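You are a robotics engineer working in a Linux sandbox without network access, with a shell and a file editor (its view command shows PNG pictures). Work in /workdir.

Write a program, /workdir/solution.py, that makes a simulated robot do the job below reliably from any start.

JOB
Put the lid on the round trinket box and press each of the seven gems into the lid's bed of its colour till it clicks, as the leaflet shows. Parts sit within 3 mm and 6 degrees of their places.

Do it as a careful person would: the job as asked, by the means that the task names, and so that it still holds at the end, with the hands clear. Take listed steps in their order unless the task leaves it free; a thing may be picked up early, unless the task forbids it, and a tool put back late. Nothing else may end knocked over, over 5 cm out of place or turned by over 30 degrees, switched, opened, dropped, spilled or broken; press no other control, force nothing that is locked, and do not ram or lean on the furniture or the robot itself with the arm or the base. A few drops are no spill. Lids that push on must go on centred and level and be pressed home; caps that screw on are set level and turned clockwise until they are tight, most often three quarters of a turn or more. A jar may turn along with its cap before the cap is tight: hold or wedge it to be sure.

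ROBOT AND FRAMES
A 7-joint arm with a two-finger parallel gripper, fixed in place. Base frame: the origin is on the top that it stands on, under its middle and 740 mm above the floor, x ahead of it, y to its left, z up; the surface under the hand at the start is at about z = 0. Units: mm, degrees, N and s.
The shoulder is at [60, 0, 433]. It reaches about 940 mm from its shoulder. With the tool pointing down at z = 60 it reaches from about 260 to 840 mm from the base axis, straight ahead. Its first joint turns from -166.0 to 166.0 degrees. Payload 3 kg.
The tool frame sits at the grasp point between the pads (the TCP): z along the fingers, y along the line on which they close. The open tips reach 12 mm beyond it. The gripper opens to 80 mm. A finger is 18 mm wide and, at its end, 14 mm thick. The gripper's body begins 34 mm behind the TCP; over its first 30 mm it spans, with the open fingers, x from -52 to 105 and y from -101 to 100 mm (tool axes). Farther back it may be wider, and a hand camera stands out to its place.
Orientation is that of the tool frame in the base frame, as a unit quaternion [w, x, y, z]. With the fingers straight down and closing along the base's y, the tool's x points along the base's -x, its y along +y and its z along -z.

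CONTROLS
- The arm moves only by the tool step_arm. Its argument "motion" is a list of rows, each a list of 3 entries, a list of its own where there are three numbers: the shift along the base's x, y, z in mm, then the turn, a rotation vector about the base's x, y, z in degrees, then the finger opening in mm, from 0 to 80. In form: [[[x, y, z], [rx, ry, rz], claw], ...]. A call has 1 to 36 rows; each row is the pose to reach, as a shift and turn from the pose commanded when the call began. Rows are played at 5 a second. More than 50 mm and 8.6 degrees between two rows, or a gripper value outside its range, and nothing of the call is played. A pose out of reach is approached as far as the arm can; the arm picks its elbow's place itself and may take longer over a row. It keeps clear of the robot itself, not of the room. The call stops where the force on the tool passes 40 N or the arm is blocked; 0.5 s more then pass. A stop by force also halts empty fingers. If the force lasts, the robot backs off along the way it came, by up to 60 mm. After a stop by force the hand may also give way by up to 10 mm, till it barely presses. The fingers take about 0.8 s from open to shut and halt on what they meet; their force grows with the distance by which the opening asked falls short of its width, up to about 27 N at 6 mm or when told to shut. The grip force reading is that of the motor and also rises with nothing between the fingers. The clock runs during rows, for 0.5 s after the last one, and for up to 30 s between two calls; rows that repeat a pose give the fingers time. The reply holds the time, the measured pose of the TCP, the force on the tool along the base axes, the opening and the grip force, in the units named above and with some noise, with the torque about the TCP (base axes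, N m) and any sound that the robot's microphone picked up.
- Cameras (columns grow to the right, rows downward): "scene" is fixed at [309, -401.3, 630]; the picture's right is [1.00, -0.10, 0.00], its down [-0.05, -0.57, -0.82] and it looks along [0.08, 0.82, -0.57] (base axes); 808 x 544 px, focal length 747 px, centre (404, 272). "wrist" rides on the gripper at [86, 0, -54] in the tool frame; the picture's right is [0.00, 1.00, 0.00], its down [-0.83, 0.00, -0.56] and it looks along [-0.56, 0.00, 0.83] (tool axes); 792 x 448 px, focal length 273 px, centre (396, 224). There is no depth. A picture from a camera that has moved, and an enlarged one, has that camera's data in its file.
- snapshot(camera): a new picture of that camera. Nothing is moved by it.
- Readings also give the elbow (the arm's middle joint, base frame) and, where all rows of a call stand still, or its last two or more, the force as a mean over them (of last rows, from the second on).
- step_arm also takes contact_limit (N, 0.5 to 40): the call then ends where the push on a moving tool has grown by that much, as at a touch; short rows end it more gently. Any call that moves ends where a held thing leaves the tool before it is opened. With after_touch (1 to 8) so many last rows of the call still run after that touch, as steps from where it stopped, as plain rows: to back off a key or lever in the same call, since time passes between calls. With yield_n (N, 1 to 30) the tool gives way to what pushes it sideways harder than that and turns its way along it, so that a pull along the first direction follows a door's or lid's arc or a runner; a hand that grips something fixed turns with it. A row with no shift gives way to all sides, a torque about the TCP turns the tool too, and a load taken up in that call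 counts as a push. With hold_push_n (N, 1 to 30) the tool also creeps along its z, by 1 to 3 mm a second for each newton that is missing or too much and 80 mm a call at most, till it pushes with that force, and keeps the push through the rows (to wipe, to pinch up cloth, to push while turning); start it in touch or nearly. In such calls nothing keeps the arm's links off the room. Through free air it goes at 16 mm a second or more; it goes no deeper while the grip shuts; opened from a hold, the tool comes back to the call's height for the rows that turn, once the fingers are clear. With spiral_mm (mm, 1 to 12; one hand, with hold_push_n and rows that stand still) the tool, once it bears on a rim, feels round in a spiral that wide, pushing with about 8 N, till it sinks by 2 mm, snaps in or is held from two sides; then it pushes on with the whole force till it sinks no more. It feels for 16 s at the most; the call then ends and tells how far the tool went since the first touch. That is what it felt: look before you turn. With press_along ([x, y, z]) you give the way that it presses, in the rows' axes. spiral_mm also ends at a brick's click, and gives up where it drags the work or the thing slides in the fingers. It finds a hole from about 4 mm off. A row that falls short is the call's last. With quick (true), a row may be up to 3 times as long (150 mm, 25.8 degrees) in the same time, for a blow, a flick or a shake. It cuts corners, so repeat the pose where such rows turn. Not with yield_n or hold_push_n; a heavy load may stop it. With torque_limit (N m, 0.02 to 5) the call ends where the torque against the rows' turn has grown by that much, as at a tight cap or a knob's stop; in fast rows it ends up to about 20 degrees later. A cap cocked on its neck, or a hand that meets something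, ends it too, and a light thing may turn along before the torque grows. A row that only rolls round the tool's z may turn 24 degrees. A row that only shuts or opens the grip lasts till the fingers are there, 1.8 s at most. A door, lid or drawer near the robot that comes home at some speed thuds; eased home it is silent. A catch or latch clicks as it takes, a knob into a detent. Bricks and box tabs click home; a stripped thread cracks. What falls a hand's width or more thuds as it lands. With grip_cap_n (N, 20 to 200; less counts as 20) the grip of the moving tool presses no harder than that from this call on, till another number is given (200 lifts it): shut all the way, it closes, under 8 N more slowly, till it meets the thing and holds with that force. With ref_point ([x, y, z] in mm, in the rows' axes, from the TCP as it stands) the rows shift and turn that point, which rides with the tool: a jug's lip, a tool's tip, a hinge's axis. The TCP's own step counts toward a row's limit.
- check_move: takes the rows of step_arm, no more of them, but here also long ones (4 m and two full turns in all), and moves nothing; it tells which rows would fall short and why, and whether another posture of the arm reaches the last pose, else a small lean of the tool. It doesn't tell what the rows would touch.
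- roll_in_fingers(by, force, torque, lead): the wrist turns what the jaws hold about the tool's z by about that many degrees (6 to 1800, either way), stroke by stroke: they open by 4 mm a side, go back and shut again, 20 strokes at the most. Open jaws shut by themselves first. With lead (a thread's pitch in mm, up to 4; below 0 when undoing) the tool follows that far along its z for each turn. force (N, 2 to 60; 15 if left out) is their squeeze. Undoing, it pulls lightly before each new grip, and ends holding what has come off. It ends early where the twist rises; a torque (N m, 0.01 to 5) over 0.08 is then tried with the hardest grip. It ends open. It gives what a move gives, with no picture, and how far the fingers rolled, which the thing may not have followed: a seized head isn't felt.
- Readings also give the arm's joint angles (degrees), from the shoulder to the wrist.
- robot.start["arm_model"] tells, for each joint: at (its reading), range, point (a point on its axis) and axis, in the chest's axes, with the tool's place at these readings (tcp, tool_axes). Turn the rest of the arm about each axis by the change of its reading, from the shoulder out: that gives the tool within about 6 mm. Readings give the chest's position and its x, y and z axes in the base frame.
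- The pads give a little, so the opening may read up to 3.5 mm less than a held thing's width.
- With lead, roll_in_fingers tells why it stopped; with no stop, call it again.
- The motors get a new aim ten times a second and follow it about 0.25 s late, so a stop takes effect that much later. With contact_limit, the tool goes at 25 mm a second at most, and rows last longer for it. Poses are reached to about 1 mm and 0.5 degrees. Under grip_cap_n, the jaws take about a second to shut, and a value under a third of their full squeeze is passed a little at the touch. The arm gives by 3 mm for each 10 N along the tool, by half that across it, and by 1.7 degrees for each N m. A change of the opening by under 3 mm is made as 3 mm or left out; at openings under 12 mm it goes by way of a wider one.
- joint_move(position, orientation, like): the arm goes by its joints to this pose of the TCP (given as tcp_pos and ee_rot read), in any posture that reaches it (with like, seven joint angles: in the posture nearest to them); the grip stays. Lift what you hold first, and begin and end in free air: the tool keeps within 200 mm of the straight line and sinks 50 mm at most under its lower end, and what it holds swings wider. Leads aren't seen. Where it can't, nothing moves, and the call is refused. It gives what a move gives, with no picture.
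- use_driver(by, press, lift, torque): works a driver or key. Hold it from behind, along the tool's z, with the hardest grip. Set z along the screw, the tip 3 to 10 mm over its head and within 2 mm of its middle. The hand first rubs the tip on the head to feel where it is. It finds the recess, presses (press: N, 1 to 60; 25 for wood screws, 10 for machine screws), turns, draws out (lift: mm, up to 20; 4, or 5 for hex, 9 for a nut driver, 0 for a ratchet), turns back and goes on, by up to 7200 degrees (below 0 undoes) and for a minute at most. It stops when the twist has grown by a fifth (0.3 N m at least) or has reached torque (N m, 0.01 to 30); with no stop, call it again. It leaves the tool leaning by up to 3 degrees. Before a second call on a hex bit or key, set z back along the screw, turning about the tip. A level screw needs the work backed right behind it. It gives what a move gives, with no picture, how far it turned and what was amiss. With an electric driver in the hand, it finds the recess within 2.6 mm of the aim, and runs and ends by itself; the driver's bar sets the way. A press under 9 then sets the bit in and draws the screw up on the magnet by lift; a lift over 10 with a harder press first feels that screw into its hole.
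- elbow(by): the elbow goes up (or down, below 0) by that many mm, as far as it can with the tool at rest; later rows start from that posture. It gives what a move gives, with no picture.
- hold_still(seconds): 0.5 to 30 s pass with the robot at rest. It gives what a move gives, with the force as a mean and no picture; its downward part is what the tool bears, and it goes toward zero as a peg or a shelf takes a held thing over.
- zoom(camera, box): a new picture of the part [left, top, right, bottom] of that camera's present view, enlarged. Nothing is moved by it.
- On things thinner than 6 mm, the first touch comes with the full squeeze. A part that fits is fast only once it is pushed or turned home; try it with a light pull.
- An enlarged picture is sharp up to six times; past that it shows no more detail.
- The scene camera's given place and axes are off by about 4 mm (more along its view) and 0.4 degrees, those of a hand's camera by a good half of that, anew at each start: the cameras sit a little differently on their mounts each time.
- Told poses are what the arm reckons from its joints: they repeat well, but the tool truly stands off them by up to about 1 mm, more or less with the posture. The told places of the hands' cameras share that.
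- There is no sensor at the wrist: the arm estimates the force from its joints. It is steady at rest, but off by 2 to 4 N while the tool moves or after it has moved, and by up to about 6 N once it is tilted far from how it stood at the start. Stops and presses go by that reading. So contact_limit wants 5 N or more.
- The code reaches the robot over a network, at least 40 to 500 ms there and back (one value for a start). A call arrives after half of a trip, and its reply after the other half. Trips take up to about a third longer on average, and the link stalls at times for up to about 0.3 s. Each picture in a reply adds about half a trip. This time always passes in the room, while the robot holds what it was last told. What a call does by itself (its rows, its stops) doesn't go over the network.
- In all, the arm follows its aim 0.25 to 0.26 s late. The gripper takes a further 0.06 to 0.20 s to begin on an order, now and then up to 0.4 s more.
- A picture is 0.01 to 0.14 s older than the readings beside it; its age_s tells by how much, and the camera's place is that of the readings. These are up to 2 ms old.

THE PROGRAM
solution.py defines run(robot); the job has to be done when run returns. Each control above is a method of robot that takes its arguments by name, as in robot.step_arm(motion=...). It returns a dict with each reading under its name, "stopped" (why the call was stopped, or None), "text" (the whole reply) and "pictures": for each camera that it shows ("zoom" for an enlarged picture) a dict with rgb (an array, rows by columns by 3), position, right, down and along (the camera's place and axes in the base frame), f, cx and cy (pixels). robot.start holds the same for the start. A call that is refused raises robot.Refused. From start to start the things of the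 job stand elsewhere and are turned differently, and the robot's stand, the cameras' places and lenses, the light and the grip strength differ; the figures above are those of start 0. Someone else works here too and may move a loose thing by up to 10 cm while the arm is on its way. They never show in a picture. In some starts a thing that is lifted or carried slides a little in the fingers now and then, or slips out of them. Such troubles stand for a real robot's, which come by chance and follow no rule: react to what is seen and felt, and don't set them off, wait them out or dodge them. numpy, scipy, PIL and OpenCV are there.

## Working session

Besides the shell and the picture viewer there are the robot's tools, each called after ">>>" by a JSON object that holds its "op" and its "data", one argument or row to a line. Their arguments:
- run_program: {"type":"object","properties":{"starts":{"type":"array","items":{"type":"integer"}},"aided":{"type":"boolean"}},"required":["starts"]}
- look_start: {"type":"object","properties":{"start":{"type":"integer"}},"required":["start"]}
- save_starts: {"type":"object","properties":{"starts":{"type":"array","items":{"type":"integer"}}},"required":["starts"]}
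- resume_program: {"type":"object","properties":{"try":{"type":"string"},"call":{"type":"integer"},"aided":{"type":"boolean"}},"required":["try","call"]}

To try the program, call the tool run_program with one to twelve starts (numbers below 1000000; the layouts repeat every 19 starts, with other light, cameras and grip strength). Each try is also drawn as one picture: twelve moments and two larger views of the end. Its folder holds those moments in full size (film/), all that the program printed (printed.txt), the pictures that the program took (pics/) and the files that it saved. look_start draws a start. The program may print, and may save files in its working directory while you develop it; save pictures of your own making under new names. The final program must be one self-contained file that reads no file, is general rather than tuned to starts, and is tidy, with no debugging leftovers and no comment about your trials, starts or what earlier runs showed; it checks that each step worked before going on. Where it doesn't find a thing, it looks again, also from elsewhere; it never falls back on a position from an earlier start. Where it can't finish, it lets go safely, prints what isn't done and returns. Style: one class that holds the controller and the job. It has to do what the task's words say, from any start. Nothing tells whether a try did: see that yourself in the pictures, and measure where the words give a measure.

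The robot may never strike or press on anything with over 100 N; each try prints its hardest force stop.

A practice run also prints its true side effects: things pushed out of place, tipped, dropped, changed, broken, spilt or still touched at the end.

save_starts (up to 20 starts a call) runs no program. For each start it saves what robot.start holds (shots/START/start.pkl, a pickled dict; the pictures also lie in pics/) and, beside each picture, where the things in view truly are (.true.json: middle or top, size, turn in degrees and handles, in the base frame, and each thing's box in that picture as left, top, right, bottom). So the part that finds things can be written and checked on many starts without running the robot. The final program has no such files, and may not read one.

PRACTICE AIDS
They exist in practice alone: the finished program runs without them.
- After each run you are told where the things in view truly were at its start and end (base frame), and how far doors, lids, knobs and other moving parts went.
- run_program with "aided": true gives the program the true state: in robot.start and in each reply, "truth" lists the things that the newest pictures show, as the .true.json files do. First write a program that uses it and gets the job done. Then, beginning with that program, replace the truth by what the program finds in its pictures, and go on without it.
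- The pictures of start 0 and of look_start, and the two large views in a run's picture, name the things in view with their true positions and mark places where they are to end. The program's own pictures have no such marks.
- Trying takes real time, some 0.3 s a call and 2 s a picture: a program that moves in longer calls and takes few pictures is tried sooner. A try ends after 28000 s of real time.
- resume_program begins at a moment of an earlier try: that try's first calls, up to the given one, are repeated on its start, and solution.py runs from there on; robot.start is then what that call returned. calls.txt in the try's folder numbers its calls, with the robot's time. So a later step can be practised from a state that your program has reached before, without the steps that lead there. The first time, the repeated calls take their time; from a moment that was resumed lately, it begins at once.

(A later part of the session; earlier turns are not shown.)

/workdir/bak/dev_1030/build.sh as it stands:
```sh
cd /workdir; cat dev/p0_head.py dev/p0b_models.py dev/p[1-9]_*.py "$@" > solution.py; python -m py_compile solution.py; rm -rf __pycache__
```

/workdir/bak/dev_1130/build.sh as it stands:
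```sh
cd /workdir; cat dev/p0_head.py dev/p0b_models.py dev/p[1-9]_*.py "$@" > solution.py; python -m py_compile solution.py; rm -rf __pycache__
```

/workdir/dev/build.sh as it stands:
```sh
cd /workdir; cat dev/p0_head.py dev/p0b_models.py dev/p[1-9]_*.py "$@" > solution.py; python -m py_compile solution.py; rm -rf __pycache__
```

>>> {"op": "run_program", "data": {
  "starts": [224,225,226,227,228,229,230,231,232,233,234,235]
}}

```text
start 224: the program ran to its end; ended at 530 s after 280 calls; force stops 0; side effects: none; picture: runs/045_start224/film.png
truly, at the start (base frame, mm): round trinket box middle [90.0, -505.0, 25.0], turned -90.0 degrees; trinket box lid middle [103.0, -285.0, 26.0], turned -109.0 degrees; red teardrop gem middle [41.0, -665.0, 14.0], turned -32.0 degrees; orange teardrop gem middle [57.0, -743.0, 14.0], turned 106.0 degrees; yellow teardrop gem middle [105.0, -713.0, 14.0], turned -102.0 degrees; green teardrop gem middle [197.0, -673.0, 12.0], turned -92.0 degrees; blue teardrop gem middle [187.0, -781.0, 11.0], turned 18.0 degrees; purple teardrop gem middle [186.0, -730.0, 14.0], turned 55.0 degrees; round pink gem middle [86.0, -670.0, 14.0], turned 5.0 degrees; jewelled box leaflet middle [340.0, -523.0, 133.0], turned -87.0 degrees; lid board middle [103.0, -285.0, 3.0], turned -109.0 degrees
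truly, at the end (base frame, mm): round trinket box middle [90.0, -506.0, 25.0], turned -90.0 degrees; trinket box lid middle [89.0, -506.0, 63.0], turned -90.0 degrees; red teardrop gem middle [131.0, -505.0, 64.0], turned -90.0 degrees; orange teardrop gem middle [112.0, -543.0, 64.0], turned -90.0 degrees; yellow teardrop gem middle [66.0, -543.0, 64.0], turned -89.0 degrees; green teardrop gem middle [47.0, -506.0, 64.0], turned -90.0 degrees; blue teardrop gem middle [66.0, -468.0, 64.0], turned -90.0 degrees; purple teardrop gem middle [112.0, -468.0, 64.0], turned -91.0 degrees; round pink gem middle [89.0, -506.0, 86.0], turned 3.0 degrees; jewelled box leaflet middle [340.0, -523.0, 133.0], turned -87.0 degrees; gem board middle [100.0, -695.0, 3.0], turned -90.0 degrees; lid board middle [103.0, -285.0, 3.0], turned -109.0 degrees
The lid is on and all seven gems are in their beds.

start 225: the program ran to its end; ended at 445 s after 244 calls; force stops 0; side effects: none; picture: runs/045_start225/film.png
truly, at the start (base frame, mm): round trinket box middle [190.0, -405.0, 25.0], turned -90.0 degrees; trinket box lid middle [200.0, -174.0, 26.0], turned -101.0 degrees; red teardrop gem middle [63.0, -686.0, 8.0], turned 143.0 degrees; orange teardrop gem middle [226.0, -595.0, 14.0], turned 156.0 degrees; yellow teardrop gem middle [169.0, -605.0, 14.0], turned -7.0 degrees; green teardrop gem middle [296.0, -542.0, 12.0], turned 53.0 degrees; blue teardrop gem middle [147.0, -641.0, 14.0], turned 92.0 degrees; purple teardrop gem middle [252.0, -674.0, 14.0], turned -58.0 degrees; round pink gem middle [299.0, -610.0, 10.0], turned -17.0 degrees; jewelled box leaflet middle [467.0, -441.0, 133.0], turned -90.0 degrees; lid board middle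 [200.0, -174.0, 3.0], turned -101.0 degrees; gem board middle [200.0, -595.0, 3.0], turned -90.0 degrees
truly, at the end (base frame, mm): round trinket box middle [190.0, -406.0, 25.0], turned -90.0 degrees; trinket box lid middle [191.0, -405.0, 63.0], turned -89.0 degrees; red teardrop gem middle [233.0, -405.0, 64.0], turned -90.0 degrees; orange teardrop gem middle [214.0, -442.0, 64.0], turned -89.0 degrees; yellow teardrop gem middle [168.0, -443.0, 64.0], turned -90.0 degrees; green teardrop gem middle [149.0, -406.0, 64.0], turned -90.0 degrees; blue teardrop gem middle [168.0, -368.0, 64.0], turned -90.0 degrees; purple teardrop gem middle [214.0, -368.0, 64.0], turned -90.0 degrees; round pink gem middle [191.0, -405.0, 86.0], turned -53.0 degrees; jewelled box leaflet middle [467.0, -441.0, 133.0], turned -90.0 degrees; gem board middle [200.0, -595.0, 3.0], turned -90.0 degrees; lid board middle [200.0, -174.0, 3.0], turned -101.0 degrees
The lid is on and all seven gems are in their beds.

start 226: the program ran to its end; ended at 783 s after 351 calls; force stops 0; side effects: none; picture: runs/045_start226/film.png
truly, at the start (base frame, mm): round trinket box middle [126.0, -437.0, 25.0], turned -80.0 degrees; trinket box lid middle [106.0, -226.0, 26.0], turned -80.0 degrees; red teardrop gem middle [3.0, -623.0, 8.0], turned 164.0 degrees; orange teardrop gem middle [205.0, -575.0, 8.0], turned 109.0 degrees; yellow teardrop gem middle [49.0, -601.0, 14.0], turned 27.0 degrees; green teardrop gem middle [169.0, -645.0, 14.0], turned -60.0 degrees; blue teardrop gem middle [144.0, -718.0, 14.0], turned 162.0 degrees; purple teardrop gem middle [59.0, -694.0, 14.0], turned 152.0 degrees; round pink gem middle [104.0, -649.0, 14.0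], turned 167.0 degrees; jewelled box leaflet middle [347.0, -442.0, 133.0], turned -93.0 degrees; gem board middle [100.0, -645.0, 3.0], turned -90.0 degrees; lid board middle [106.0, -226.0, 3.0], turned -80.0 degrees
truly, at the end (base frame, mm): round trinket box middle [126.0, -440.0, 25.0], turned -82.0 degrees; trinket box lid middle [125.0, -439.0, 63.0], turned -91.0 degrees; red teardrop gem middle [168.0, -440.0, 64.0], turned -92.0 degrees; orange teardrop gem middle [148.0, -477.0, 64.0], turned -91.0 degrees; yellow teardrop gem middle [102.0, -476.0, 64.0], turned -89.0 degrees; green teardrop gem middle [83.0, -439.0, 64.0], turned -91.0 degrees; blue teardrop gem middle [103.0, -402.0, 64.0], turned -91.0 degrees; purple teardrop gem middle [149.0, -403.0, 64.0], turned -92.0 degrees; round pink gem middle [125.0, -439.0, 86.0], turned 167.0 degrees; jewelled box leaflet middle [347.0, -442.0, 133.0], turned -93.0 degrees; gem board middle [101.0, -645.0, 3.0], turned -90.0 degrees; lid board middle [106.0, -226.0, 3.0], turned -80.0 degrees
The lid is on and all seven gems are in their beds.

start 227: the program ran to its end; ended at 612 s after 296 calls; force stops 0; side effects: none; picture: runs/045_start227/film.png
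truly, at the start (base frame, mm): round trinket box middle [223.0, 491.0, 25.0], turned 45.0 degrees; trinket box lid middle [46.0, 336.0, 26.0], turned 47.0 degrees; red teardrop gem middle [234.0, 611.0, 7.0], turned -18.0 degrees; orange teardrop gem middle [332.0, 583.0, 14.0], turned 128.0 degrees; yellow teardrop gem middle [419.0, 660.0, 14.0], turned -148.0 degrees; green teardrop gem middle [422.0, 601.0, 14.0], turned -141.0 degrees; blue teardrop gem middle [290.0, 612.0, 14.0], turned 179.0 degrees; purple teardrop gem middle [277.0, 716.0, 8.0], turned -150.0 degrees; round pink gem middle [383.0, 679.0, 14.0], turned 131.0 degrees
truly, at the end (base frame, mm): round trinket box middle [223.0, 492.0, 25.0], turned 45.0 degrees; trinket box lid middle [222.0, 492.0, 63.0], turned 45.0 degrees; red teardrop gem middle [192.0, 521.0, 64.0], turned 44.0 degrees; orange teardrop gem middle [232.0, 534.0, 64.0], turned 45.0 degrees; yellow teardrop gem middle [265.0, 502.0, 64.0], turned 45.0 degrees; green teardrop gem middle [252.0, 462.0, 64.0], turned 45.0 degrees; blue teardrop gem middle [212.0, 449.0, 64.0], turned 46.0 degrees; purple teardrop gem middle [180.0, 481.0, 64.0], turned 45.0 degrees; round pink gem middle [222.0, 492.0, 86.0], turned 132.0 degrees; gem board middle [350.0, 633.0, 3.0], turned 45.0 degrees; jewelled box leaflet middle [61.0, 714.0, 133.0], turned 38.0 degrees; lid board middle [46.0, 336.0, 3.0], turned 47.0 degrees
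The lid is on and all seven gems are in their beds.

start 228: the program ran to its end; ended at 651 s after 331 calls; force stops 0; side effects: none; picture: runs/045_start228/film.png
truly, at the start (base frame, mm): round trinket box middle [364.0, 350.0, 25.0], turned 45.0 degrees; trinket box lid middle [208.0, 197.0, 26.0], turned 50.0 degrees; red teardrop gem middle [375.0, 476.0, 9.0], turned 2.0 degrees; orange teardrop gem middle [554.0, 481.0, 14.0], turned 164.0 degrees; yellow teardrop gem middle [527.0, 528.0, 14.0], turned 165.0 degrees; green teardrop gem middle [440.0, 456.0, 14.0], turned 138.0 degrees; blue teardrop gem middle [543.0, 419.0, 14.0], turned -180.0 degrees; purple teardrop gem middle [386.0, 528.0, 8.0], turned 45.0 degrees; round pink gem middle [468.0, 612.0, 9.0], turned 42.0 degrees; lid board middle [208.0, 197.0, 3.0], turned 50.0 degrees; gem board middle [491.0, 491.0, 3.0], turned 45.0 degrees
truly, at the end (base frame, mm): round trinket box middle [364.0, 350.0, 25.0], turned 43.0 degrees; trinket box lid middle [365.0, 351.0, 63.0], turned 45.0 degrees; red teardrop gem middle [335.0, 381.0, 64.0], turned 45.0 degrees; orange teardrop gem middle [375.0, 393.0, 64.0], turned 44.0 degrees; yellow teardrop gem middle [407.0, 361.0, 64.0], turned 45.0 degrees; green teardrop gem middle [395.0, 321.0, 64.0], turned 44.0 degrees; blue teardrop gem middle [355.0, 308.0, 64.0], turned 44.0 degrees; purple teardrop gem middle [322.0, 341.0, 64.0], turned 45.0 degrees; round pink gem middle [365.0, 351.0, 86.0], turned -23.0 degrees; gem board middle [492.0, 491.0, 3.0], turned 45.0 degrees; lid board middle [208.0, 197.0, 3.0], turned 50.0 degrees; jewelled box leaflet middle [149.0, 505.0, 133.0], turned 38.0 degrees
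The lid is on and all seven gems are in their beds.

start 229: the program ran to its end; ended at 662 s after 333 calls; force stops 0; side effects: none; picture: runs/045_start229/film.png
truly, at the start (base frame, mm): round trinket box middle [190.0, -455.0, 25.0], turned -90.0 degrees; trinket box lid middle [208.0, -245.0, 26.0], turned -72.0 degrees; red teardrop gem middle [136.0, -716.0, 14.0], turned -109.0 degrees; orange teardrop gem middle [201.0, -594.0, 14.0], turned -30.0 degrees; yellow teardrop gem middle [239.0, -687.0, 14.0], turned 158.0 degrees; green teardrop gem middle [200.0, -642.0, 14.0], turned -42.0 degrees; blue teardrop gem middle [310.0, -589.0, 8.0], turned -50.0 degrees; purple teardrop gem middle [136.0, -605.0, 14.0], turned 10.0 degrees; round pink gem middle [255.0, -741.0, 9.0], turned 170.0 degrees; lid board middle [208.0, -245.0, 3.0], turned -72.0 degrees; gem board middle [200.0, -645.0, 3.0], turned -90.0 degrees; jewelled box leaflet middle [436.0, -442.0, 133.0], turned -91.0 degrees
truly, at the end (base frame, mm): round trinket box middle [190.0, -456.0, 25.0], turned -90.0 degrees; trinket box lid middle [189.0, -455.0, 63.0], turned -89.0 degrees; red teardrop gem middle [232.0, -455.0, 64.0], turned -90.0 degrees; orange teardrop gem middle [213.0, -492.0, 64.0], turned -90.0 degrees; yellow teardrop gem middle [167.0, -493.0, 64.0], turned -90.0 degrees; green teardrop gem middle [147.0, -456.0, 64.0], turned -90.0 degrees; blue teardrop gem middle [166.0, -418.0, 64.0], turned -89.0 degrees; purple teardrop gem middle [212.0, -418.0, 64.0], turned -90.0 degrees; round pink gem middle [189.0, -455.0, 86.0], turned -36.0 degrees; jewelled box leaflet middle [436.0, -442.0, 133.0], turned -91.0 degrees; gem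 board middle [199.0, -647.0, 3.0], turned -90.0 degrees; lid board middle [208.0, -245.0, 3.0], turned -72.0 degrees
The lid is on and all seven gems are in their beds.

start 230: the program ran to its end; ended at 414 s after 228 calls; force stops 0; side effects: none; picture: runs/045_start230/film.png
truly, at the start (base frame, mm): round trinket box middle [190.0, -405.0, 25.0], turned -90.0 degrees; trinket box lid middle [192.0, -208.0, 26.0], turned -96.0 degrees; red teardrop gem middle [255.0, -595.0, 14.0], turned -90.0 degrees; orange teardrop gem middle [201.0, -544.0, 14.0], turned -30.0 degrees; yellow teardrop gem middle [184.0, -648.0, 14.0], turned 105.0 degrees; green teardrop gem middle [116.0, -551.0, 14.0], turned -156.0 degrees; blue teardrop gem middle [284.0, -508.0, 11.0], turned -163.0 degrees; purple teardrop gem middle [243.0, -662.0, 14.0], turned -17.0 degrees; round pink gem middle [118.0, -634.0, 14.0], turned 41.0 degrees; jewelled box leaflet middle [482.0, -394.0, 133.0], turned -85.0 degrees; gem board middle [200.0, -595.0, 3.0], turned -90.0 degrees; lid board middle [192.0, -208.0, 3.0], turned -96.0 degrees
truly, at the end (base frame, mm): round trinket box middle [190.0, -406.0, 25.0], turned -90.0 degrees; trinket box lid middle [191.0, -406.0, 63.0], turned -91.0 degrees; red teardrop gem middle [233.0, -407.0, 64.0], turned -91.0 degrees; orange teardrop gem middle [213.0, -443.0, 64.0], turned -92.0 degrees; yellow teardrop gem middle [168.0, -443.0, 64.0], turned -91.0 degrees; green teardrop gem middle [149.0, -405.0, 64.0], turned -91.0 degrees; blue teardrop gem middle [169.0, -368.0, 64.0], turned -91.0 degrees; purple teardrop gem middle [215.0, -369.0, 64.0], turned -91.0 degrees; round pink gem middle [191.0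, -406.0, 86.0], turned 51.0 degrees; jewelled box leaflet middle [482.0, -394.0, 133.0], turned -85.0 degrees; gem board middle [200.0, -595.0, 3.0], turned -90.0 degrees; lid board middle [192.0, -208.0, 3.0], turned -96.0 degrees
The lid is on and all seven gems are in their beds.

start 231: the program ran to its end; ended at 440 s after 208 calls; force stops 0; side effects: none; picture: runs/045_start231/film.png
truly, at the start (base frame, mm): round trinket box middle [190.0, -455.0, 25.0], turned -90.0 degrees; trinket box lid middle [194.0, -230.0, 26.0], turned -96.0 degrees; red teardrop gem middle [282.0, -674.0, 14.0], turned 96.0 degrees; orange teardrop gem middle [215.0, -582.0, 14.0], turned -72.0 degrees; yellow teardrop gem middle [162.0, -597.0, 14.0], turned -165.0 degrees; green teardrop gem middle [260.0, -617.0, 14.0], turned -44.0 degrees; blue teardrop gem middle [125.0, -597.0, 14.0], turned 83.0 degrees; purple teardrop gem middle [135.0, -712.0, 14.0], turned 44.0 degrees; round pink gem middle [120.0, -671.0, 14.0], turned 170.0 degrees; jewelled box leaflet middle [459.0, -418.0, 133.0], turned -91.0 degrees; lid board middle [194.0, -230.0, 3.0], turned -96.0 degrees
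truly, at the end (base frame, mm): round trinket box middle [190.0, -456.0, 25.0], turned -90.0 degrees; trinket box lid middle [190.0, -455.0, 63.0], turned -91.0 degrees; red teardrop gem middle [233.0, -455.0, 64.0], turned -92.0 degrees; orange teardrop gem middle [213.0, -492.0, 64.0], turned -91.0 degrees; yellow teardrop gem middle [167.0, -492.0, 64.0], turned -92.0 degrees; green teardrop gem middle [148.0, -454.0, 64.0], turned -91.0 degrees; blue teardrop gem middle [168.0, -417.0, 64.0], turned -91.0 degrees; purple teardrop gem middle [214.0, -418.0, 64.0], turned -91.0 degrees; round pink gem middle [190.0, -455.0, 86.0], turned 169.0 degrees; jewelled box leaflet middle [459.0, -418.0, 133.0], turned -91.0 degrees; gem board middle [200.0, -645.0, 3.0], turned -90.0 degrees; lid board middle [194.0, -230.0, 3.0], turned -96.0 degrees
The lid is on and all seven gems are in their beds.

start 232: the program ran to its end; ended at 619 s after 324 calls; force stops 0; side effects: none; picture: runs/045_start232/film.png
truly, at the start (base frame, mm): round trinket box middle [178.0, -487.0, 25.0], turned -96.0 degrees; trinket box lid middle [144.0, -290.0, 26.0], turned -77.0 degrees; red teardrop gem middle [248.0, -632.0, 8.0], turned -157.0 degrees; orange teardrop gem middle [99.0, -782.0, 11.0], turned -111.0 degrees; yellow teardrop gem middle [105.0, -719.0, 14.0], turned 88.0 degrees; green teardrop gem middle [206.0, -645.0, 14.0], turned 90.0 degrees; blue teardrop gem middle [165.0, -760.0, 14.0], turned -116.0 degrees; purple teardrop gem middle [148.0, -601.0, 8.0], turned -155.0 degrees; round pink gem middle [94.0, -649.0, 14.0], turned 110.0 degrees; lid board middle [144.0, -290.0, 3.0], turned -77.0 degrees
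truly, at the end (base frame, mm): round trinket box middle [179.0, -487.0, 25.0], turned -96.0 degrees; trinket box lid middle [179.0, -487.0, 63.0], turned -90.0 degrees; red teardrop gem middle [222.0, -487.0, 64.0], turned -90.0 degrees; orange teardrop gem middle [203.0, -524.0, 64.0], turned -90.0 degrees; yellow teardrop gem middle [157.0, -524.0, 64.0], turned -91.0 degrees; green teardrop gem middle [137.0, -487.0, 64.0], turned -89.0 degrees; blue teardrop gem middle [156.0, -450.0, 64.0], turned -89.0 degrees; purple teardrop gem middle [202.0, -449.0, 64.0], turned -89.0 degrees; round pink gem middle [179.0, -487.0, 86.0], turned 109.0 degrees; jewelled box leaflet middle [432.0, -524.0, 133.0], turned -79.0 degrees; gem board middle [150.0, -695.0, 3.0], turned -90.0 degrees; lid board middle [144.0, -290.0, 3.0], turned -77.0 degrees
The lid is on and all seven gems are in their beds.

start 233: the program ran to its end; ended at 436 s after 234 calls; force stops 0; side effects: none; picture: runs/045_start233/film.png
truly, at the start (base frame, mm): round trinket box middle [240.0, -405.0, 25.0], turned -90.0 degrees; trinket box lid middle [250.0, -151.0, 26.0], turned -101.0 degrees; red teardrop gem middle [300.0, -558.0, 14.0], turned -81.0 degrees; orange teardrop gem middle [322.0, -646.0, 14.0], turned 63.0 degrees; yellow teardrop gem middle [244.0, -685.0, 9.0], turned 19.0 degrees; green teardrop gem middle [206.0, -644.0, 14.0], turned 111.0 degrees; blue teardrop gem middle [164.0, -655.0, 14.0], turned -163.0 degrees; purple teardrop gem middle [339.0, -596.0, 14.0], turned -16.0 degrees; round pink gem middle [185.0, -574.0, 14.0], turned -147.0 degrees
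truly, at the end (base frame, mm): round trinket box middle [240.0, -406.0, 25.0], turned -90.0 degrees; trinket box lid middle [240.0, -405.0, 63.0], turned -89.0 degrees; red teardrop gem middle [282.0, -405.0, 64.0], turned -90.0 degrees; orange teardrop gem middle [263.0, -442.0, 64.0], turned -90.0 degrees; yellow teardrop gem middle [217.0, -443.0, 64.0], turned -90.0 degrees; green teardrop gem middle [197.0, -406.0, 64.0], turned -90.0 degrees; blue teardrop gem middle [216.0, -368.0, 64.0], turned -88.0 degrees; purple teardrop gem middle [262.0, -368.0, 64.0], turned -90.0 degrees; round pink gem middle [240.0, -405.0, 86.0], turned -147.0 degrees; gem board middle [250.0, -595.0, 3.0], turned -90.0 degrees; jewelled box leaflet middle [507.0, -415.0, 133.0], turned -92.0 degrees; lid board middle [250.0, -151.0, 3.0], turned -101.0 degrees
The lid is on and all seven gems are in their beds.

start 234: the program ran to its end; ended at 651 s after 298 calls; force stops 2, the hardest at 40 N; side effects: none; picture: runs/045_start234/film.png
truly, at the start (base frame, mm): round trinket box middle [505.0, 90.0, 25.0], turned 0.0 degrees; trinket box lid middle [303.0, 105.0, 26.0], turned -9.0 degrees; red teardrop gem middle [741.0, 9.0, 14.0], turned 51.0 degrees; orange teardrop gem middle [644.0, 100.0, 14.0], turned 60.0 degrees; yellow teardrop gem middle [767.0, 96.0, 14.0], turned -75.0 degrees; green teardrop gem middle [656.0, 196.0, 12.0], turned 158.0 degrees; blue teardrop gem middle [760.0, 143.0, 14.0], turned -50.0 degrees; purple teardrop gem middle [753.0, 211.0, 6.0], turned -11.0 degrees; round pink gem middle [606.0, 166.0, 10.0], turned -112.0 degrees; lid board middle [303.0, 105.0, 3.0], turned -9.0 degrees
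truly, at the end (base frame, mm): round trinket box middle [505.0, 91.0, 25.0], turned -2.0 degrees; trinket box lid middle [506.0, 91.0, 63.0], turned 0.0 degrees; red teardrop gem middle [506.0, 133.0, 64.0], turned 0.0 degrees; orange teardrop gem middle [543.0, 113.0, 64.0], turned -1.0 degrees; yellow teardrop gem middle [543.0, 68.0, 64.0], turned -2.0 degrees; green teardrop gem middle [506.0, 49.0, 64.0], turned -1.0 degrees; blue teardrop gem middle [469.0, 68.0, 64.0], turned 0.0 degrees; purple teardrop gem middle [469.0, 114.0, 64.0], turned 0.0 degrees; round pink gem middle [506.0, 91.0, 86.0], turned 92.0 degrees; jewelled box leaflet middle [461.0, 347.0, 133.0], turned -2.0 degrees; gem board middle [695.0, 100.0, 3.0], turned 0.0 degrees; lid board middle [303.0, 105.0, 3.0], turned -9.0 degrees
The lid is on and all seven gems are in their beds.

start 235: the program ran to its end; ended at 523 s after 246 calls; force stops 0; side effects: none; picture: runs/045_start235/film.png
truly, at the start (base frame, mm): round trinket box middle [90.0, -505.0, 25.0], turned -90.0 degrees; trinket box lid middle [87.0, -295.0, 26.0], turned -93.0 degrees; red teardrop gem middle [196.0, -683.0, 12.0], turned -103.0 degrees; orange teardrop gem middle [61.0, -656.0, 14.0], turned -133.0 degrees; yellow teardrop gem middle [112.0, -774.0, 14.0], turned -6.0 degrees; green teardrop gem middle [42.0, -733.0, 14.0], turned 131.0 degrees; blue teardrop gem middle [155.0, -644.0, 14.0], turned -79.0 degrees; purple teardrop gem middle [185.0, -765.0, 14.0], turned -44.0 degrees; round pink gem middle [1.0, -744.0, 8.0], turned 63.0 degrees; jewelled box leaflet middle [348.0, -509.0, 133.0], turned -94.0 degrees; lid board middle [87.0, -295.0, 3.0], turned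 -93.0 degrees; gem board middle [100.0, -695.0, 3.0], turned -90.0 degrees
truly, at the end (base frame, mm): round trinket box middle [90.0, -506.0, 25.0], turned -90.0 degrees; trinket box lid middle [89.0, -506.0, 63.0], turned -90.0 degrees; red teardrop gem middle [132.0, -505.0, 64.0], turned -90.0 degrees; orange teardrop gem middle [113.0, -543.0, 64.0], turned -89.0 degrees; yellow teardrop gem middle [67.0, -543.0, 64.0], turned -90.0 degrees; green teardrop gem middle [47.0, -506.0, 64.0], turned -90.0 degrees; blue teardrop gem middle [66.0, -469.0, 64.0], turned -90.0 degrees; purple teardrop gem middle [112.0, -468.0, 64.0], turned -90.0 degrees; round pink gem middle [89.0, -506.0, 86.0], turned 64.0 degrees; gem board middle [100.0, -695.0, 3.0], turned -90.0 degrees; lid board middle [87.0, -295.0, 3.0], turned -93.0 degrees; jewelled box leaflet middle [348.0, -509.0, 133.0], turned -94.0 degrees
The lid is on and all seven gems are in their beds.
```

```bash
cd /workdir; head -5 runs/045_start234/calls.txt | cut -c1-300; grep -n -i "stop\|limit" runs/045_start234/calls.txt | grep -v "as was asked" | cut -c1-260 | head -30; cat dev/sheet.py
```

```text
1 1.3 s step_arm
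2 5.8 s step_arm
3 6.1 s snapshot
4 11.5 s step_arm
5 13.6 s step_arm
import sys,glob,os
from PIL import Image, ImageDraw
d,lo,hi,out=sys.argv[1],int(sys.argv[2]),int(sys.argv[3]),sys.argv[4]
cols=int(sys.argv[5]) if len(sys.argv)>5 else 8
fs=[f for f in sorted(glob.glob(d+'/pics/*.png')) if lo<=int(os.path.basename(f).split('_')[0])<=hi]
w=1600//cols; h=w*448//792
S=Image.new('RGB',(w*cols,h*((len(fs)+cols-1)//cols)))
for i,f in enumerate(fs):
    im=Image.open(f).convert('RGB').resize((w,h)); ImageDraw.Draw(im).text((2,2),os.path.basename(f)[:3],fill=(255,255,0)); S.paste(im,(w*(i%cols),h*(i//cols)))
S.save(out)
```

View /workdir/runs/045_start234/film.png

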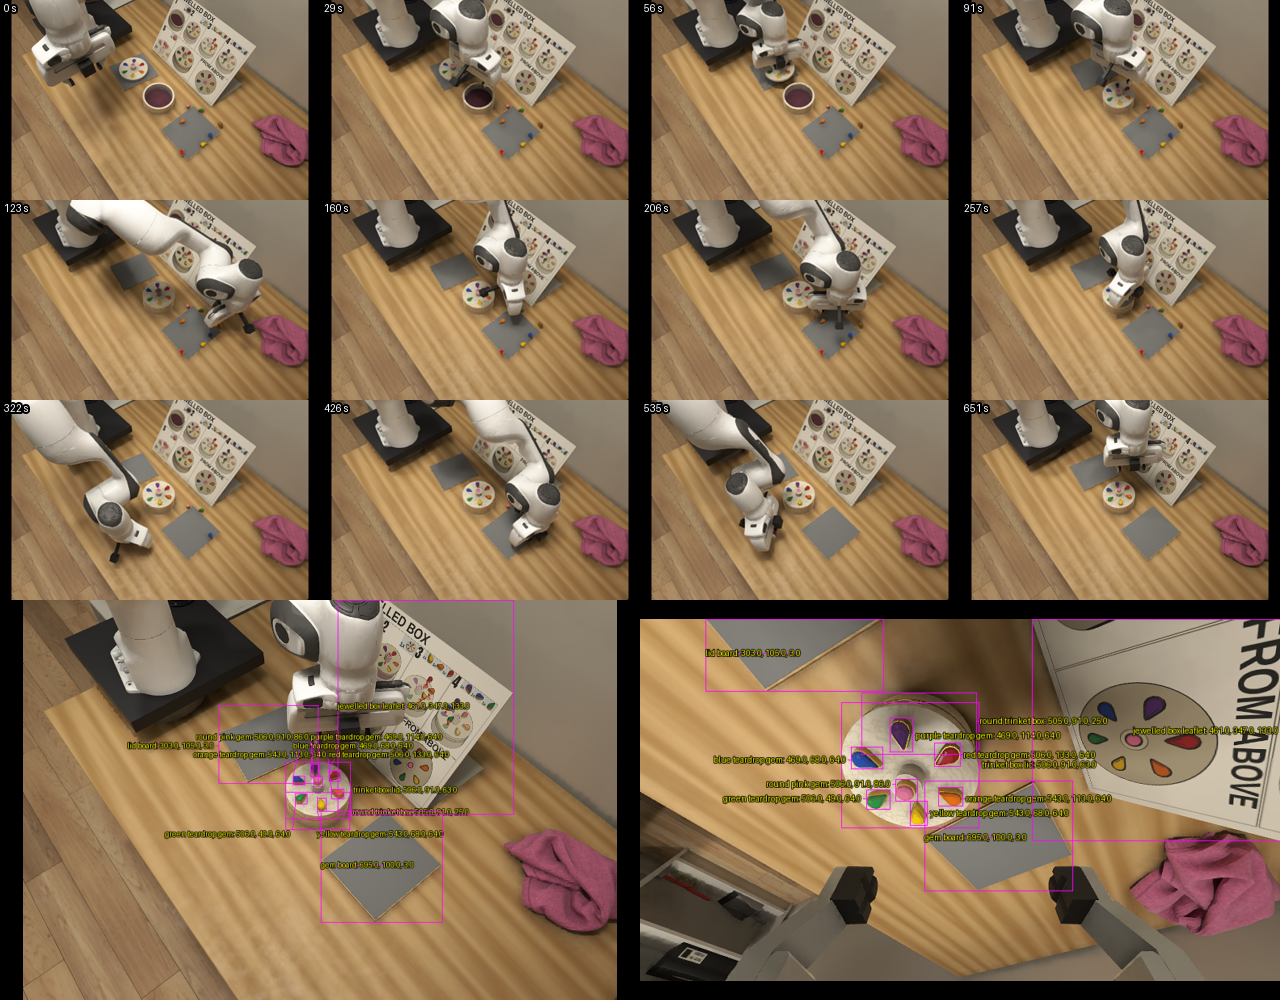

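```bash
cd /workdir && cat dev/x_common.py | head -70; sh dev/build.sh dev/x_common.py
```

```text
import pickle, time, json
_OUT=[]
def _note(j,*a):
    r=j.reading
    if not _OUT: _OUT.append(open('notes.txt','w'))
    print(f"[{r['time_s']:.0f} #{getattr(j.robot,'n',0)}]",*a,'| F',np.round(r.get('mean force',r['force'])).astype(int).tolist(),'w',r['grip_width'],(r['stopped'] or '')[:50],r.get('heard',''),flush=True,file=_OUT[0])
JewelBox.note=_note
def desc(c,G):
    return f"{c} {apply(G,shape_of(c)['middle']).round(1)} tilt {angle_between(G[:3,2],UP):.0f} low {apply(G,shape_of(c)['skin'])[:,2].min():.1f}"
def dump(j,name):
    d={k:v for k,v in j.__dict__.items() if k not in('robot','overviews') and not callable(v)}
    d['overviews']=[{k:v[k] for k in ('rgb','f','centre','camera','tool','blockers')} for v in j.overviews]
    pickle.dump(d,open(name,'wb'))
JewelBox.dump=dump
class Logged:
    def __init__(s,robot,limit=2200,hook=None): s.r=robot; s.start=robot.start; s.Refused=robot.Refused; s.n=0; s.f=open('log.txt','w'); s.limit=limit; s.hook=hook; s.truth={}
    def raw(s,name,**k):
        r=getattr(s.r,name)(**k); s.n+=1
        a={x:(y if x!='motion' else (len(y),np.round(y[-1][0]).tolist(),np.round(y[-1][1]).tolist(),y[-1][2])) for x,y in k.items()}
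        for t in r.get('truth') or []:
            if 'centre' in t:
                v=(t['centre'],t.get('yaw'),t.get('tilt'))
                if s.truth.get(t['name'])!=v: print('   TRUTH',t['name'],*v,file=s.f)
                s.truth[t['name']]=v
        if 'tcp_pos' in r and name not in('zoom','snapshot'):
            w,x,y,z=r['ee_rot']; T=pose(r['tcp_pos'],Rotation.from_quat([x,y,z,w]).as_matrix())
            print(s.n,r['time_s'],name,a,'->',r['tcp_pos'],'pol',JewelBox.polar(T)[[0,1,3,4,5]].round().astype(int).tolist(),'q',np.round(r['joint angles']).astype(int).tolist(),'w',r['grip_width'],'F',r['force'],(r['stopped'] or '')[:60],'REACH' if 'out of reach' in r['text'] else '',r.get('heard',''),file=s.f,flush=True)
            if r['time_s']>s.limit: raise KeyError('too long')
        else: print(s.n,name,file=s.f)
        return r
    def __getattr__(s,name):
        def call(**k):
            return (s.hook and name=='step_arm' and s.hook(s,k)) or s.raw(name,**k)
        return call
def guarded(f):
    import traceback
    try: f()
    except Exception as e:
        t=traceback.extract_tb(e.__traceback__); print('EXC',repr(e)[:150],[(x.name,x.lineno) for x in t[1:9]])
def run(robot):
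    guarded(JewelBox(Logged(robot)).run)
```

>>> {"op": "run_program", "data": {
  "starts": [234],
  "aided": true
}}

```text
start 234: the program ran to its end; ended at 635 s after 290 calls; force stops 0; side effects: none; picture: runs/046_start234/film.png
truly, at the start (base frame, mm): round trinket box middle [505.0, 90.0, 25.0], turned 0.0 degrees; trinket box lid middle [303.0, 105.0, 26.0], turned -9.0 degrees; red teardrop gem middle [741.0, 9.0, 14.0], turned 51.0 degrees; orange teardrop gem middle [644.0, 100.0, 14.0], turned 60.0 degrees; yellow teardrop gem middle [767.0, 96.0, 14.0], turned -75.0 degrees; green teardrop gem middle [656.0, 196.0, 12.0], turned 158.0 degrees; blue teardrop gem middle [760.0, 143.0, 14.0], turned -50.0 degrees; purple teardrop gem middle [753.0, 211.0, 6.0], turned -11.0 degrees; round pink gem middle [606.0, 166.0, 10.0], turned -112.0 degrees; lid board middle [303.0, 105.0, 3.0], turned -9.0 degrees
truly, at the end (base frame, mm): round trinket box middle [506.0, 90.0, 25.0], turned 0.0 degrees; trinket box lid middle [505.0, 90.0, 63.0], turned 1.0 degrees; red teardrop gem middle [505.0, 132.0, 64.0], turned 1.0 degrees; orange teardrop gem middle [542.0, 113.0, 64.0], turned 0.0 degrees; yellow teardrop gem middle [543.0, 67.0, 64.0], turned 0.0 degrees; green teardrop gem middle [506.0, 47.0, 64.0], turned 0.0 degrees; blue teardrop gem middle [468.0, 66.0, 64.0], turned 1.0 degrees; purple teardrop gem middle [468.0, 112.0, 64.0], turned 1.0 degrees; round pink gem middle [505.0, 90.0, 86.0], turned 84.0 degrees; jewelled box leaflet middle [461.0, 347.0, 133.0], turned -2.0 degrees; gem board middle [695.0, 100.0, 3.0], turned 0.0 degrees; lid board middle [303.0, 105.0, 3.0], turned -9.0 degrees
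The lid is on and all seven gems are in their beds.
```

```bash
cd /workdir && cp bak/final_v4.py solution.py; python - <<'E'
import difflib
def rd(r):
    L=[l.split() for l in open(f'runs/{r}/calls.txt')]; t=[0]+[float(l[1]) for l in L]
    return [(int(l[0]),l[3],round(t[i+1]-t[i],1),t[i+1]) for i,l in enumerate(L)]
a,b=rd('045_start234'),rd('046_start234')
sm=difflib.SequenceMatcher(None,[x[1] for x in a],[x[1] for x in b],autojunk=False)
for op in sm.get_opcodes():
    if op[0]!='equal': print(op,a[min(op[1],len(a)-1)])
print(' '.join(f"{n}{k[0] if k!='snapshot' else 'S'}:{d}" for n,k,d,t in a[130:]))
E
cut -c1-170 runs/046_start234/notes.txt | sed -n 1,200p | grep -v "^.*recognise" | tail -60
```

```text
('delete', 36, 37, 36, 36) (37, 'step_arm', 2.7, 85.8)
('insert', 55, 55, 54, 66) (56, 'zoom', 0.4, 124.6)
('delete', 273, 290, 284, 284) (274, 'step_arm', 2.0, 608.3)
('delete', 296, 298, 290, 290) (297, 'zoom', 0.4, 648.7)
131z:0.5 132s:2.3 133s:2.3 134s:2.4 135s:1.3 136s:2.1 137s:1.8 138s:3.4 139z:0.4 140s:1.8 141s:4.6 142s:1.7 143s:1.8 144s:5.1 145s:1.7 146s:2.7 147s:1.6 148s:1.9 149s:2.1 150z:0.4 151s:4.6 152z:0.4 153s:4.6 154z:0.4 155s:3.0 156z:0.4 157s:1.7 158s:4.8 159s:1.9 160s:1.8 161s:4.1 162s:3.0 163s:1.6 164s:1.7 165s:3.9 166z:0.4 167s:4.6 168z:0.4 169s:4.6 170z:0.4 171s:5.8 172s:1.8 173z:0.4 174s:1.7 175s:2.4 176s:1.7 177s:1.9 178s:5.2 179s:3.8 180z:0.4 181z:0.5 182s:2.3 183s:2.3 184s:2.5 185s:1.2 186s:2.1 187s:1.9 188s:5.2 189s:2.4 190z:0.4 191s:1.8 192s:2.5 193s:1.7 194s:1.8 195s:5.1 196z:0.4 197z:0.6 198s:2.2 199s:2.7 200s:2.5 201s:1.2 202s:2.1 203s:1.8 204s:3.4 205z:0.4 206s:1.7 207s:2.4 208s:1.9 209s:1.9 210s:5.1 211s:1.5 212s:2.9 213s:1.7 214s:1.8 215s:2.1 216z:0.4 217s:4.7 218z:0.3 219s:4.7 220z:0.4 221s:2.9 222z:0.4 223s:1.7 224s:2.4 225s:1.9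 226s:1.8 227s:3.7 228z:0.4 229z:0.6 230s:2.3 231s:2.6 232s:2.4 233s:1.3 234s:2.6 235s:1.9 236s:6.7 237z:0.4 238s:1.7 239s:2.5 240s:1.8 241s:1.9 242s:5.2 243s:2.1 244s:2.9 245s:2.1 246s:1.8 247s:4.3 248z:0.4 249s:4.6 250z:0.3 251s:4.8 252z:0.5 253s:5.1 254z:0.4 255s:1.8 256s:2.4 257s:1.7 258s:1.8 259s:4.3 260z:0.5 261z:0.7 262s:2.3 263s:2.2 264s:2.5 265s:1.2 266s:2.1 267s:1.8 268s:3.9 269z:0.3 270s:5.2 271s:1.7 272z:0.3 273s:5.7 274s:2.0 275s:2.1 276z:0.3 277s:3.0 278s:1.3 279s:1.5 280s:1.2 281s:1.3 282s:1.3 283s:2.5 284s:1.3 285s:2.1 286s:1.8 287s:2.3 288z:0.3 289s:5.4 290s:1.6 291z:0.4 292s:2.1 293z:0.4 294s:4.0 295z:0.4 296s:3.4 297z:0.4 298s:2.3
[310 #144] touch [0.  0.2 2.1] | F [-1, -1, 1] w 15.1 stopped in row 8: the force on the tool changed by 
[313 #145] push [-0.1  0.4  0.4] | F [-8, -4, 22] w 15.1  snap
[318 #148] == purple [754.6 210.4   7.3] tilt 90 low 0.8 cost 269 room 2.0 width 24.8 sink 1.4 slant 10 roll 0 seats False | F [0, 0, 0] w 24.1  
[322 #150] confirm_gem purple 0.99 [-0.1  0.   0. ] | F [0, -1, 0] w 34.2  
[330 #153] took [ 0.4  0.1 -1.8] | F [-1, -2, 1] w 23.6  
[332 #154] put_down [ 565. -109.    0.] [-10.   0.] 155 300 34.0 tilt 90 | F [0, -1, 0] w 23.5  
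[342 #157] set -0.1 | F [0, 0, 1] w 23.5 stopped in row 10: the force on the tool changed b 
[359 #165] == purple [ 565.9 -108.6    7.3] tilt 90 low 0.8 cost 191 room 2.0 width 24.8 sink 1.4 slant 20 roll 0 seats False | F [0, 0, 0] w 79.9  
[362 #167] confirm_gem purple 0.88 [-0.8  0.9 -0. ] | F [0, 0, 0] w 33.8  
[371 #170] took [ 0.2  0.2 -1.3] | F [0, 0, 0] w 23.6  
[372 #171] put_down [ 565. -109.    0.] [45.  0.] 69 190 0.0 tilt 25 | F [-1, 0, -2] w 23.6  
[380 #173] set -0.2 | F [-2, -2, 0] w 23.5 stopped in row 10: the force on the tool changed b 
[397 #181] == purple [ 561.3 -107.     8.3] tilt 0 low 0.8 cost 6 room 6.8 width 16.5 sink 0.0 slant 0 roll 0 seats True | F [0, -1, 0] w 79.7  
[406 #184] confirm_gem purple 0.81 [-0.4 -0.   0. ] | F [-1, -1, 0] w 25.7  
[412 #187] took [-0.   0.8  0.2] | F [0, -2, 1] w 15.1  
[423 #191] confirm_lid 0.86 [-0.   0.3  0. ] [-0.   0.  -0.2] | F [-1, 0, 1] w 15.1  
[423 #192] in hand 0.9 0.9 [-0.3 -0.2 -0.3] [ 0.1 -0.6 -0.2] | F [-1, 0, 1] w 15.1  
[429 #194] touch [-0.3 -0.   2.2] | F [0, -1, 1] w 15.1 stopped in row 8: the force on the tool changed by 
[431 #195] push [-0.3 -0.   0.6] | F [-7, -3, 23] w 15.1  snap
[436 #198] == blue [762.1 143.4  14.2] tilt 0 low 6.7 cost 0 room 6.7 width 16.5 sink 0.0 slant 0 roll 0 seats True | F [0, -1, -1] w 24.1  
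[443 #201] confirm_gem blue 0.87 [ 0.3 -0.  -0. ] | F [0, 0, 0] w 24.1  
[449 #204] took [-0.1  0.1  0.3] | F [-1, -1, 0] w 15.1  
[456 #207] confirm_lid 0.88 [ 0.3 -0.   0. ] [ 0.  -0.   0.1] | F [0, -2, 0] w 15.1  
[456 #208] in hand 0.75 0.75 [ 0.3 -0.2  0.1] [-0.3  1.6  0.1] | F [0, -2, 0] w 15.1  
[463 #210] touch [0.3 0.1 1.6] | F [0, -1, 1] w 15.1 stopped in row 11: the force on the tool changed b 
[465 #211] push [ 0.  -0.3  0.1] | F [-6, -2, 22] w 15.1  snap
[470 #214] == green [656.4 195.8  12.3] tilt 23 low 0.8 cost 105 room 3.2 width 16.5 sink 0.0 slant 4 roll 3 seats False | F [0, 0, -2] w 24.1  
[474 #216] confirm_gem green 0.89 [-0.2  0.3 -0. ] | F [0, 0, 0] w 24.1  
[480 #219] took [ 0.3  0.9 -0.4] | F [-1, -1, 0] w 15.5  
[482 #220] put_down [ 565. -109.    0.] [-20.   0.] 4 130 61.0 tilt 0 | F [0, -1, 0] w 15.5  
[491 #223] set 0.6 | F [-1, 0, 1] w 15.5 stopped in row 9: the force on the tool changed by 
[507 #231] == green [ 565.4 -106.     8.2] tilt 0 low 0.7 cost 0 room 6.7 width 16.5 sink 0.0 slant 0 roll 0 seats True | F [0, -1, -1] w 80.1  
[510 #233] confirm_gem green 0.97 [-0.4 -0.1 -0. ] | F [0, 0, 0] w 25.2  
[517 #236] took [-0.5  0.1 -0.2] | F [0, 0, 1] w 15.1  
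[523 #239] confirm_lid 0.76 [-0.2  0.1  0. ] [-0.   0.  -0.1] | F [0, -1, 0] w 15.1  
[523 #240] in hand 0.98 0.98 [-0.2 -0.1 -0.2] [ 0.4 -0.1  0.1] | F [0, -1, 0] w 15.1  
[529 #242] touch [ 0.6 -0.1  2.1] | F [-1, -1, 0] w 15.1 stopped in row 10: the force on the tool changed b 
[531 #243] push [ 0.7 -0.1  0.6] | F [-8, -1, 22] w 15.1  snap
[537 #246] == pink [607.2 166.1  10.7] tilt 27 low 0.6 cost 150 room 1.6 width 16.5 sink 0.0 slant 3 roll 0 seats False | F [-1, -3, 1] w 24.1  
[543 #248] confirm_gem pink 0.9 [-0.2 -0.1 -0. ] | F [1, -1, 1] w 24.1  
[550 #251] took [-0.4  0.1  0.2] | F [1, 0, 1] w 15.3  
[551 #252] put_down [ 565. -109.    0.] [-20.   0.] 21 200 37.0 tilt 10 | F [0, 0, 0] w 15.3  
[562 #255] set 0.8 | F [0, 0, 1] w 15.3 stopped in row 9: the force on the tool changed by 
[579 #263] == pink [ 567.2 -108.1    8.2] tilt 0 low 0.7 cost 0 room 6.7 width 16.5 sink 0.0 slant 0 roll 0 seats True | F [1, -2, 1] w 79.7  
[584 #265] confirm_gem pink 0.81 [-0.1 -0.   0. ] | F [0, 0, 0] w 25.7  
[590 #268] took [-0.2  0.   0.3] | F [-1, -1, 0] w 15.5  
[596 #271] confirm_lid 0.71 [ 0.5 -0.3 -0. ] [-0.   0.   0.2] | F [1, -2, 0] w 15.5  
[596 #272] in hand 0.91 0.91 [-0.5 -0.1 -0.5] [-0.  -0.5 -0.1] | F [1, -2, 0] w 15.5  
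[602 #274] touch [ 0.3 -0.1  2. ] | F [1, -1, 0] w 15.5 stopped in row 9: the force on the tool changed by 
[605 #275] push [ 0.2 -0.3  0.8] | F [-7, -2, 23] w 15.5  snap
[622 #283] locate_lid None 0.74 [505.7  90.5  60.7] [505.6  89.5  60.8] 0.1 | F [0, 0, 0] w 79.6  
[622 #283] lid at [505.6  89.5  60.8] [-0.  -0.1  0.7] | F [0, 0, 0] w 79.6  
[622 #283] draw_box [0. 0. 0.] [ 0.   0.  -0.9] | F [0, 0, 0] w 79.6  
[632 #289] is_home yellow yellow 0.79 [-0.3  0.3  0.1] [-0.1  0.4 -0.1] | F [0, -1, 0] w 79.6  
[632 #289] is_home orange orange 0.74 [ 0.2 -0.  -0. ] [-0.6  0.2  0. ] | F [0, -1, 0] w 79.6  
[632 #289] is_home red red 0.74 [ 0.1 -0.2 -0. ] [ 0.6 -0.4  1. ] | F [0, -1, 0] w 79.6  
[632 #289] is_home purple purple 0.79 [ 0.2 -0.2 -0.2] [ 0.1 -1.  -0.7] | F [0, -1, 0] w 79.6  
[632 #289] is_home blue blue 0.67 [-0.1  0.  -0. ] [-0.1 -0.   0.4] | F [0, -1, 0] w 79.6  
[632 #289] is_home green green 0.64 [-0.3 -0.1 -0.1] [-0.   0.3  0.7] | F [0, -1, 0] w 79.6  
[632 #289] is_home pink pink 0.75 [ 0.  -0.1  0.6] [-0.1 -0.1 -0.1] | F [0, -1, 0] w 79.6  
```

```bash
cd /workdir && sed -n '/def seat_gem/,$p' dev/p6_gems.py | head -150; grep -n "    def " dev/p6_gems.py; cat > solution.py <<'E'
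def run(robot):
    print(robot.start["text"][:700])
E
```

```text
    def seat_gem(self, colour, held):
        """Bring the gem over its bed, measure both and push it in; True if it went in."""
        for _ in range(4):
            if not self.holding() or not self.travel(shifted(self.seat_pose(colour, held), UP * 32)):
                break
            if not self.confirm_lid([3, 3, 0.05, 0.1, 0.1, 4]):
                if self.locate_lid() and self.lid_is_on():
                    continue
                break
            held = self.gem_in_hand(colour, held)
            if held is None or angle_between(held[:3, 2], -UP) > 9 or held[2, 3] < FINGERTIP + 2.5:
                break
            if self.push_in(self.seat_pose(colour, held)):
                return True
            self.move(shifted(self.tool, UP * 12), 4.0)
        return False

    def lies_in_bed(self, colour):
        """True if the loose gem has dropped square into its own bed."""
        off = inverse(self.lid @ BEDS[colour]) @ self.gems[colour]
        askew = np.linalg.norm(rotvec_of(off)) if shape_of(colour) is DROP else angle_between(off[:3, 2], UP)
        middle = shape_of(colour)["middle"]
        return np.linalg.norm((apply(off, middle) - middle)[:2]) < 2 and off[2, 3] < BED_DEPTH and askew < 10

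    def press_gem(self, colour):
        """Press on a gem that sits in its bed, with the shut fingertips; True if it clicks or is home."""
        ends = self.lid @ BEDS[colour] @ pose([0, 0.6 * shape_of(colour)["middle"][1], GEM_HEIGHT + FINGERTIP],
                                              tool_axes(np.arange(0.0, 360.0, 30.0)))
        end = ends[np.argmin(self.strain(ends) + np.maximum(2 - self.clearance(ends, 0, [colour]), 0))]
        self.sounds, height = [], np.inf
        self.grip(0)
        if self.travel(shifted(end, UP * 14)) and self.feel(shifted(end, -UP * 3), 2.0):
            self.note('press touch', (self.tool - end)[:3, 3].round(1))
            self.press(12, 20, 28)
            height = self.tool[2, 3] - end[2, 3]
            self.note('press', (self.tool - end)[:3, 3].round(1))
        self.move(shifted(self.tool, UP * 35), 10.0)
        self.grip(40)
        return self.clicked() or height < 0.5

    def carry_gem(self, colour, choice):
        """Take a gem and seat it, or else put it down; gives whether it is seated, and where it was let go."""
        place = self.middle_of(colour)
        held = self.take_gem(colour, choice)
        if held is None:
            return False, place
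        done = choice["seats"] and self.holds_width(GEM_WIDTH) and self.seat_gem(colour, held)
        if self.holding() and not done:
            self.put_down(colour, held)
        place = apply(self.tool @ held, shape_of(colour)["middle"])
        place[2] = self.ground(place) + 8
        self.let_go()
        return done and (self.clicked() or self.press_gem(colour)), place

    def set_gem(self, colour):
        """Get one gem into its bed, however it lies and whatever befalls it on the way."""
        near, pressed, self.used_holds = self.row[:3, 3], False, []
        for _ in range(20):
            if not (self.lid_is_on() or self.close_box()) or not self.find_gem(colour, near):
                return False
            near, self.gems[colour] = self.middle_of(colour), self.settled(colour)
            pressed = not pressed and self.lies_in_bed(colour)
            choice = None if pressed else self.choose_hold(colour)
            self.note('==', desc(colour, self.gems[colour]), 'press' if pressed else None if choice is None else self.info)
            if pressed:
                done = self.press_gem(colour)
            elif choice is not None:
                done, near = self.carry_gem(colour, choice)
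            elif self.make_room(colour):
                done = False
            else:
                done, near = False, self.slide_gem(colour)
            if near is None:
                return False
            self.gems.pop(colour, None)
            self.guesses.pop(colour, None)
            if done:
                self.seated.append(colour)
                return True
            if np.linalg.norm((near - self.lid[:3, 3])[:2]) < LID_RADIUS + 30:
                self.locate_lid()
            self.examine([near])
        return False
4:    def find_gem(self, colour, near):
15:    def settled(self, colour):
22:    def confirm_gem(self, colour):
34:    def rest_costs(shape, holds):
49:    def pinches(self, colour):
64:    def hold_options(self, colour):
80:    def choose_hold(self, colour):
103:    def take_gem(self, colour, choice):
133:    def box_shifts(self, colour):
144:    def make_room(self, colour):
160:    def ways_out(self, colour, lengths):
174:    def strokes(self, colour, bite, run_up):
192:    def slide_gem(self, colour):
210:    def bareness(self, spots, radius):
216:    def free_spots(self):
225:    def put_down(self, colour, held):
246:    def gem_in_hand(self, colour, held):
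262:    def seat_pose(self, colour, held):
268:    def push_in(self, home):
283:    def seat_gem(self, colour, held):
300:    def lies_in_bed(self, colour):
307:    def press_gem(self, colour):
323:    def carry_gem(self, colour, choice):
337:    def set_gem(self, colour):
```

>>> {"op": "resume_program", "data": {
  "try": "045_start234",
  "call": 279
}}

```text
start 234: the program ran to its end; ended at 617 s after 0 calls; force stops 2, the hardest at 40 N; side effects: jewel lid is still touched; picture: runs/047_start234/film.png
truly, at the start (base frame, mm): round trinket box middle [505.0, 90.0, 25.0], turned 0.0 degrees; trinket box lid middle [303.0, 105.0, 26.0], turned -9.0 degrees; red teardrop gem middle [741.0, 9.0, 14.0], turned 51.0 degrees; orange teardrop gem middle [644.0, 100.0, 14.0], turned 60.0 degrees; yellow teardrop gem middle [767.0, 96.0, 14.0], turned -75.0 degrees; green teardrop gem middle [656.0, 196.0, 12.0], turned 158.0 degrees; blue teardrop gem middle [760.0, 143.0, 14.0], turned -50.0 degrees; purple teardrop gem middle [753.0, 211.0, 6.0], turned -11.0 degrees; round pink gem middle [606.0, 166.0, 10.0], turned -112.0 degrees; lid board middle [303.0, 105.0, 3.0], turned -9.0 degrees
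truly, at the end (base frame, mm): round trinket box middle [505.0, 91.0, 25.0], turned -2.0 degrees; trinket box lid middle [505.0, 91.0, 63.0], turned -3.0 degrees; red teardrop gem middle [508.0, 133.0, 64.0], turned -3.0 degrees; orange teardrop gem middle [544.0, 112.0, 64.0], turned -4.0 degrees; yellow teardrop gem middle [541.0, 66.0, 64.0], turned -4.0 degrees; green teardrop gem middle [503.0, 49.0, 64.0], turned -4.0 degrees; blue teardrop gem middle [467.0, 70.0, 64.0], turned -3.0 degrees; purple teardrop gem middle [470.0, 116.0, 64.0], turned -3.0 degrees; round pink gem middle [505.0, 91.0, 86.0], turned 89.0 degrees; gem board middle [695.0, 100.0, 3.0], turned 0.0 degrees; lid board middle [303.0, 105.0, 3.0], turned -9.0 degrees; jewelled box leaflet middle [461.0, 347.0, 133.0], turned -2.0 degrees
time_s: 616.5
tcp_pos: [505.8, 90.7, 76.7]
ee_rot: [-0.002, 0.286, 0.958, 0.0]
force: [0.2, -1.6, -0.6]
mean force: [0.15, -1.58, 1.33]
ft_torque: [0.2, -0.08, -0.1]
grip_width: 27.0
grasp_force: 43.3
joint angles: [18.1, 32.7, -3.6, 140.1, 15.9, 7.6, 32.5]
elbow: [289.9, 69.9, 653.9]
joints allow a turn about the tool's z of: [120.0, -300.0]
chest position: [0.0, -0.0, 433.0]
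chest axes: [[1.0, 0.0, 0.0], [0.0, 1.0, 0.0], [0.0, 0.0, 1.0]]
stops so far: 2, the hardest at 40 N
```

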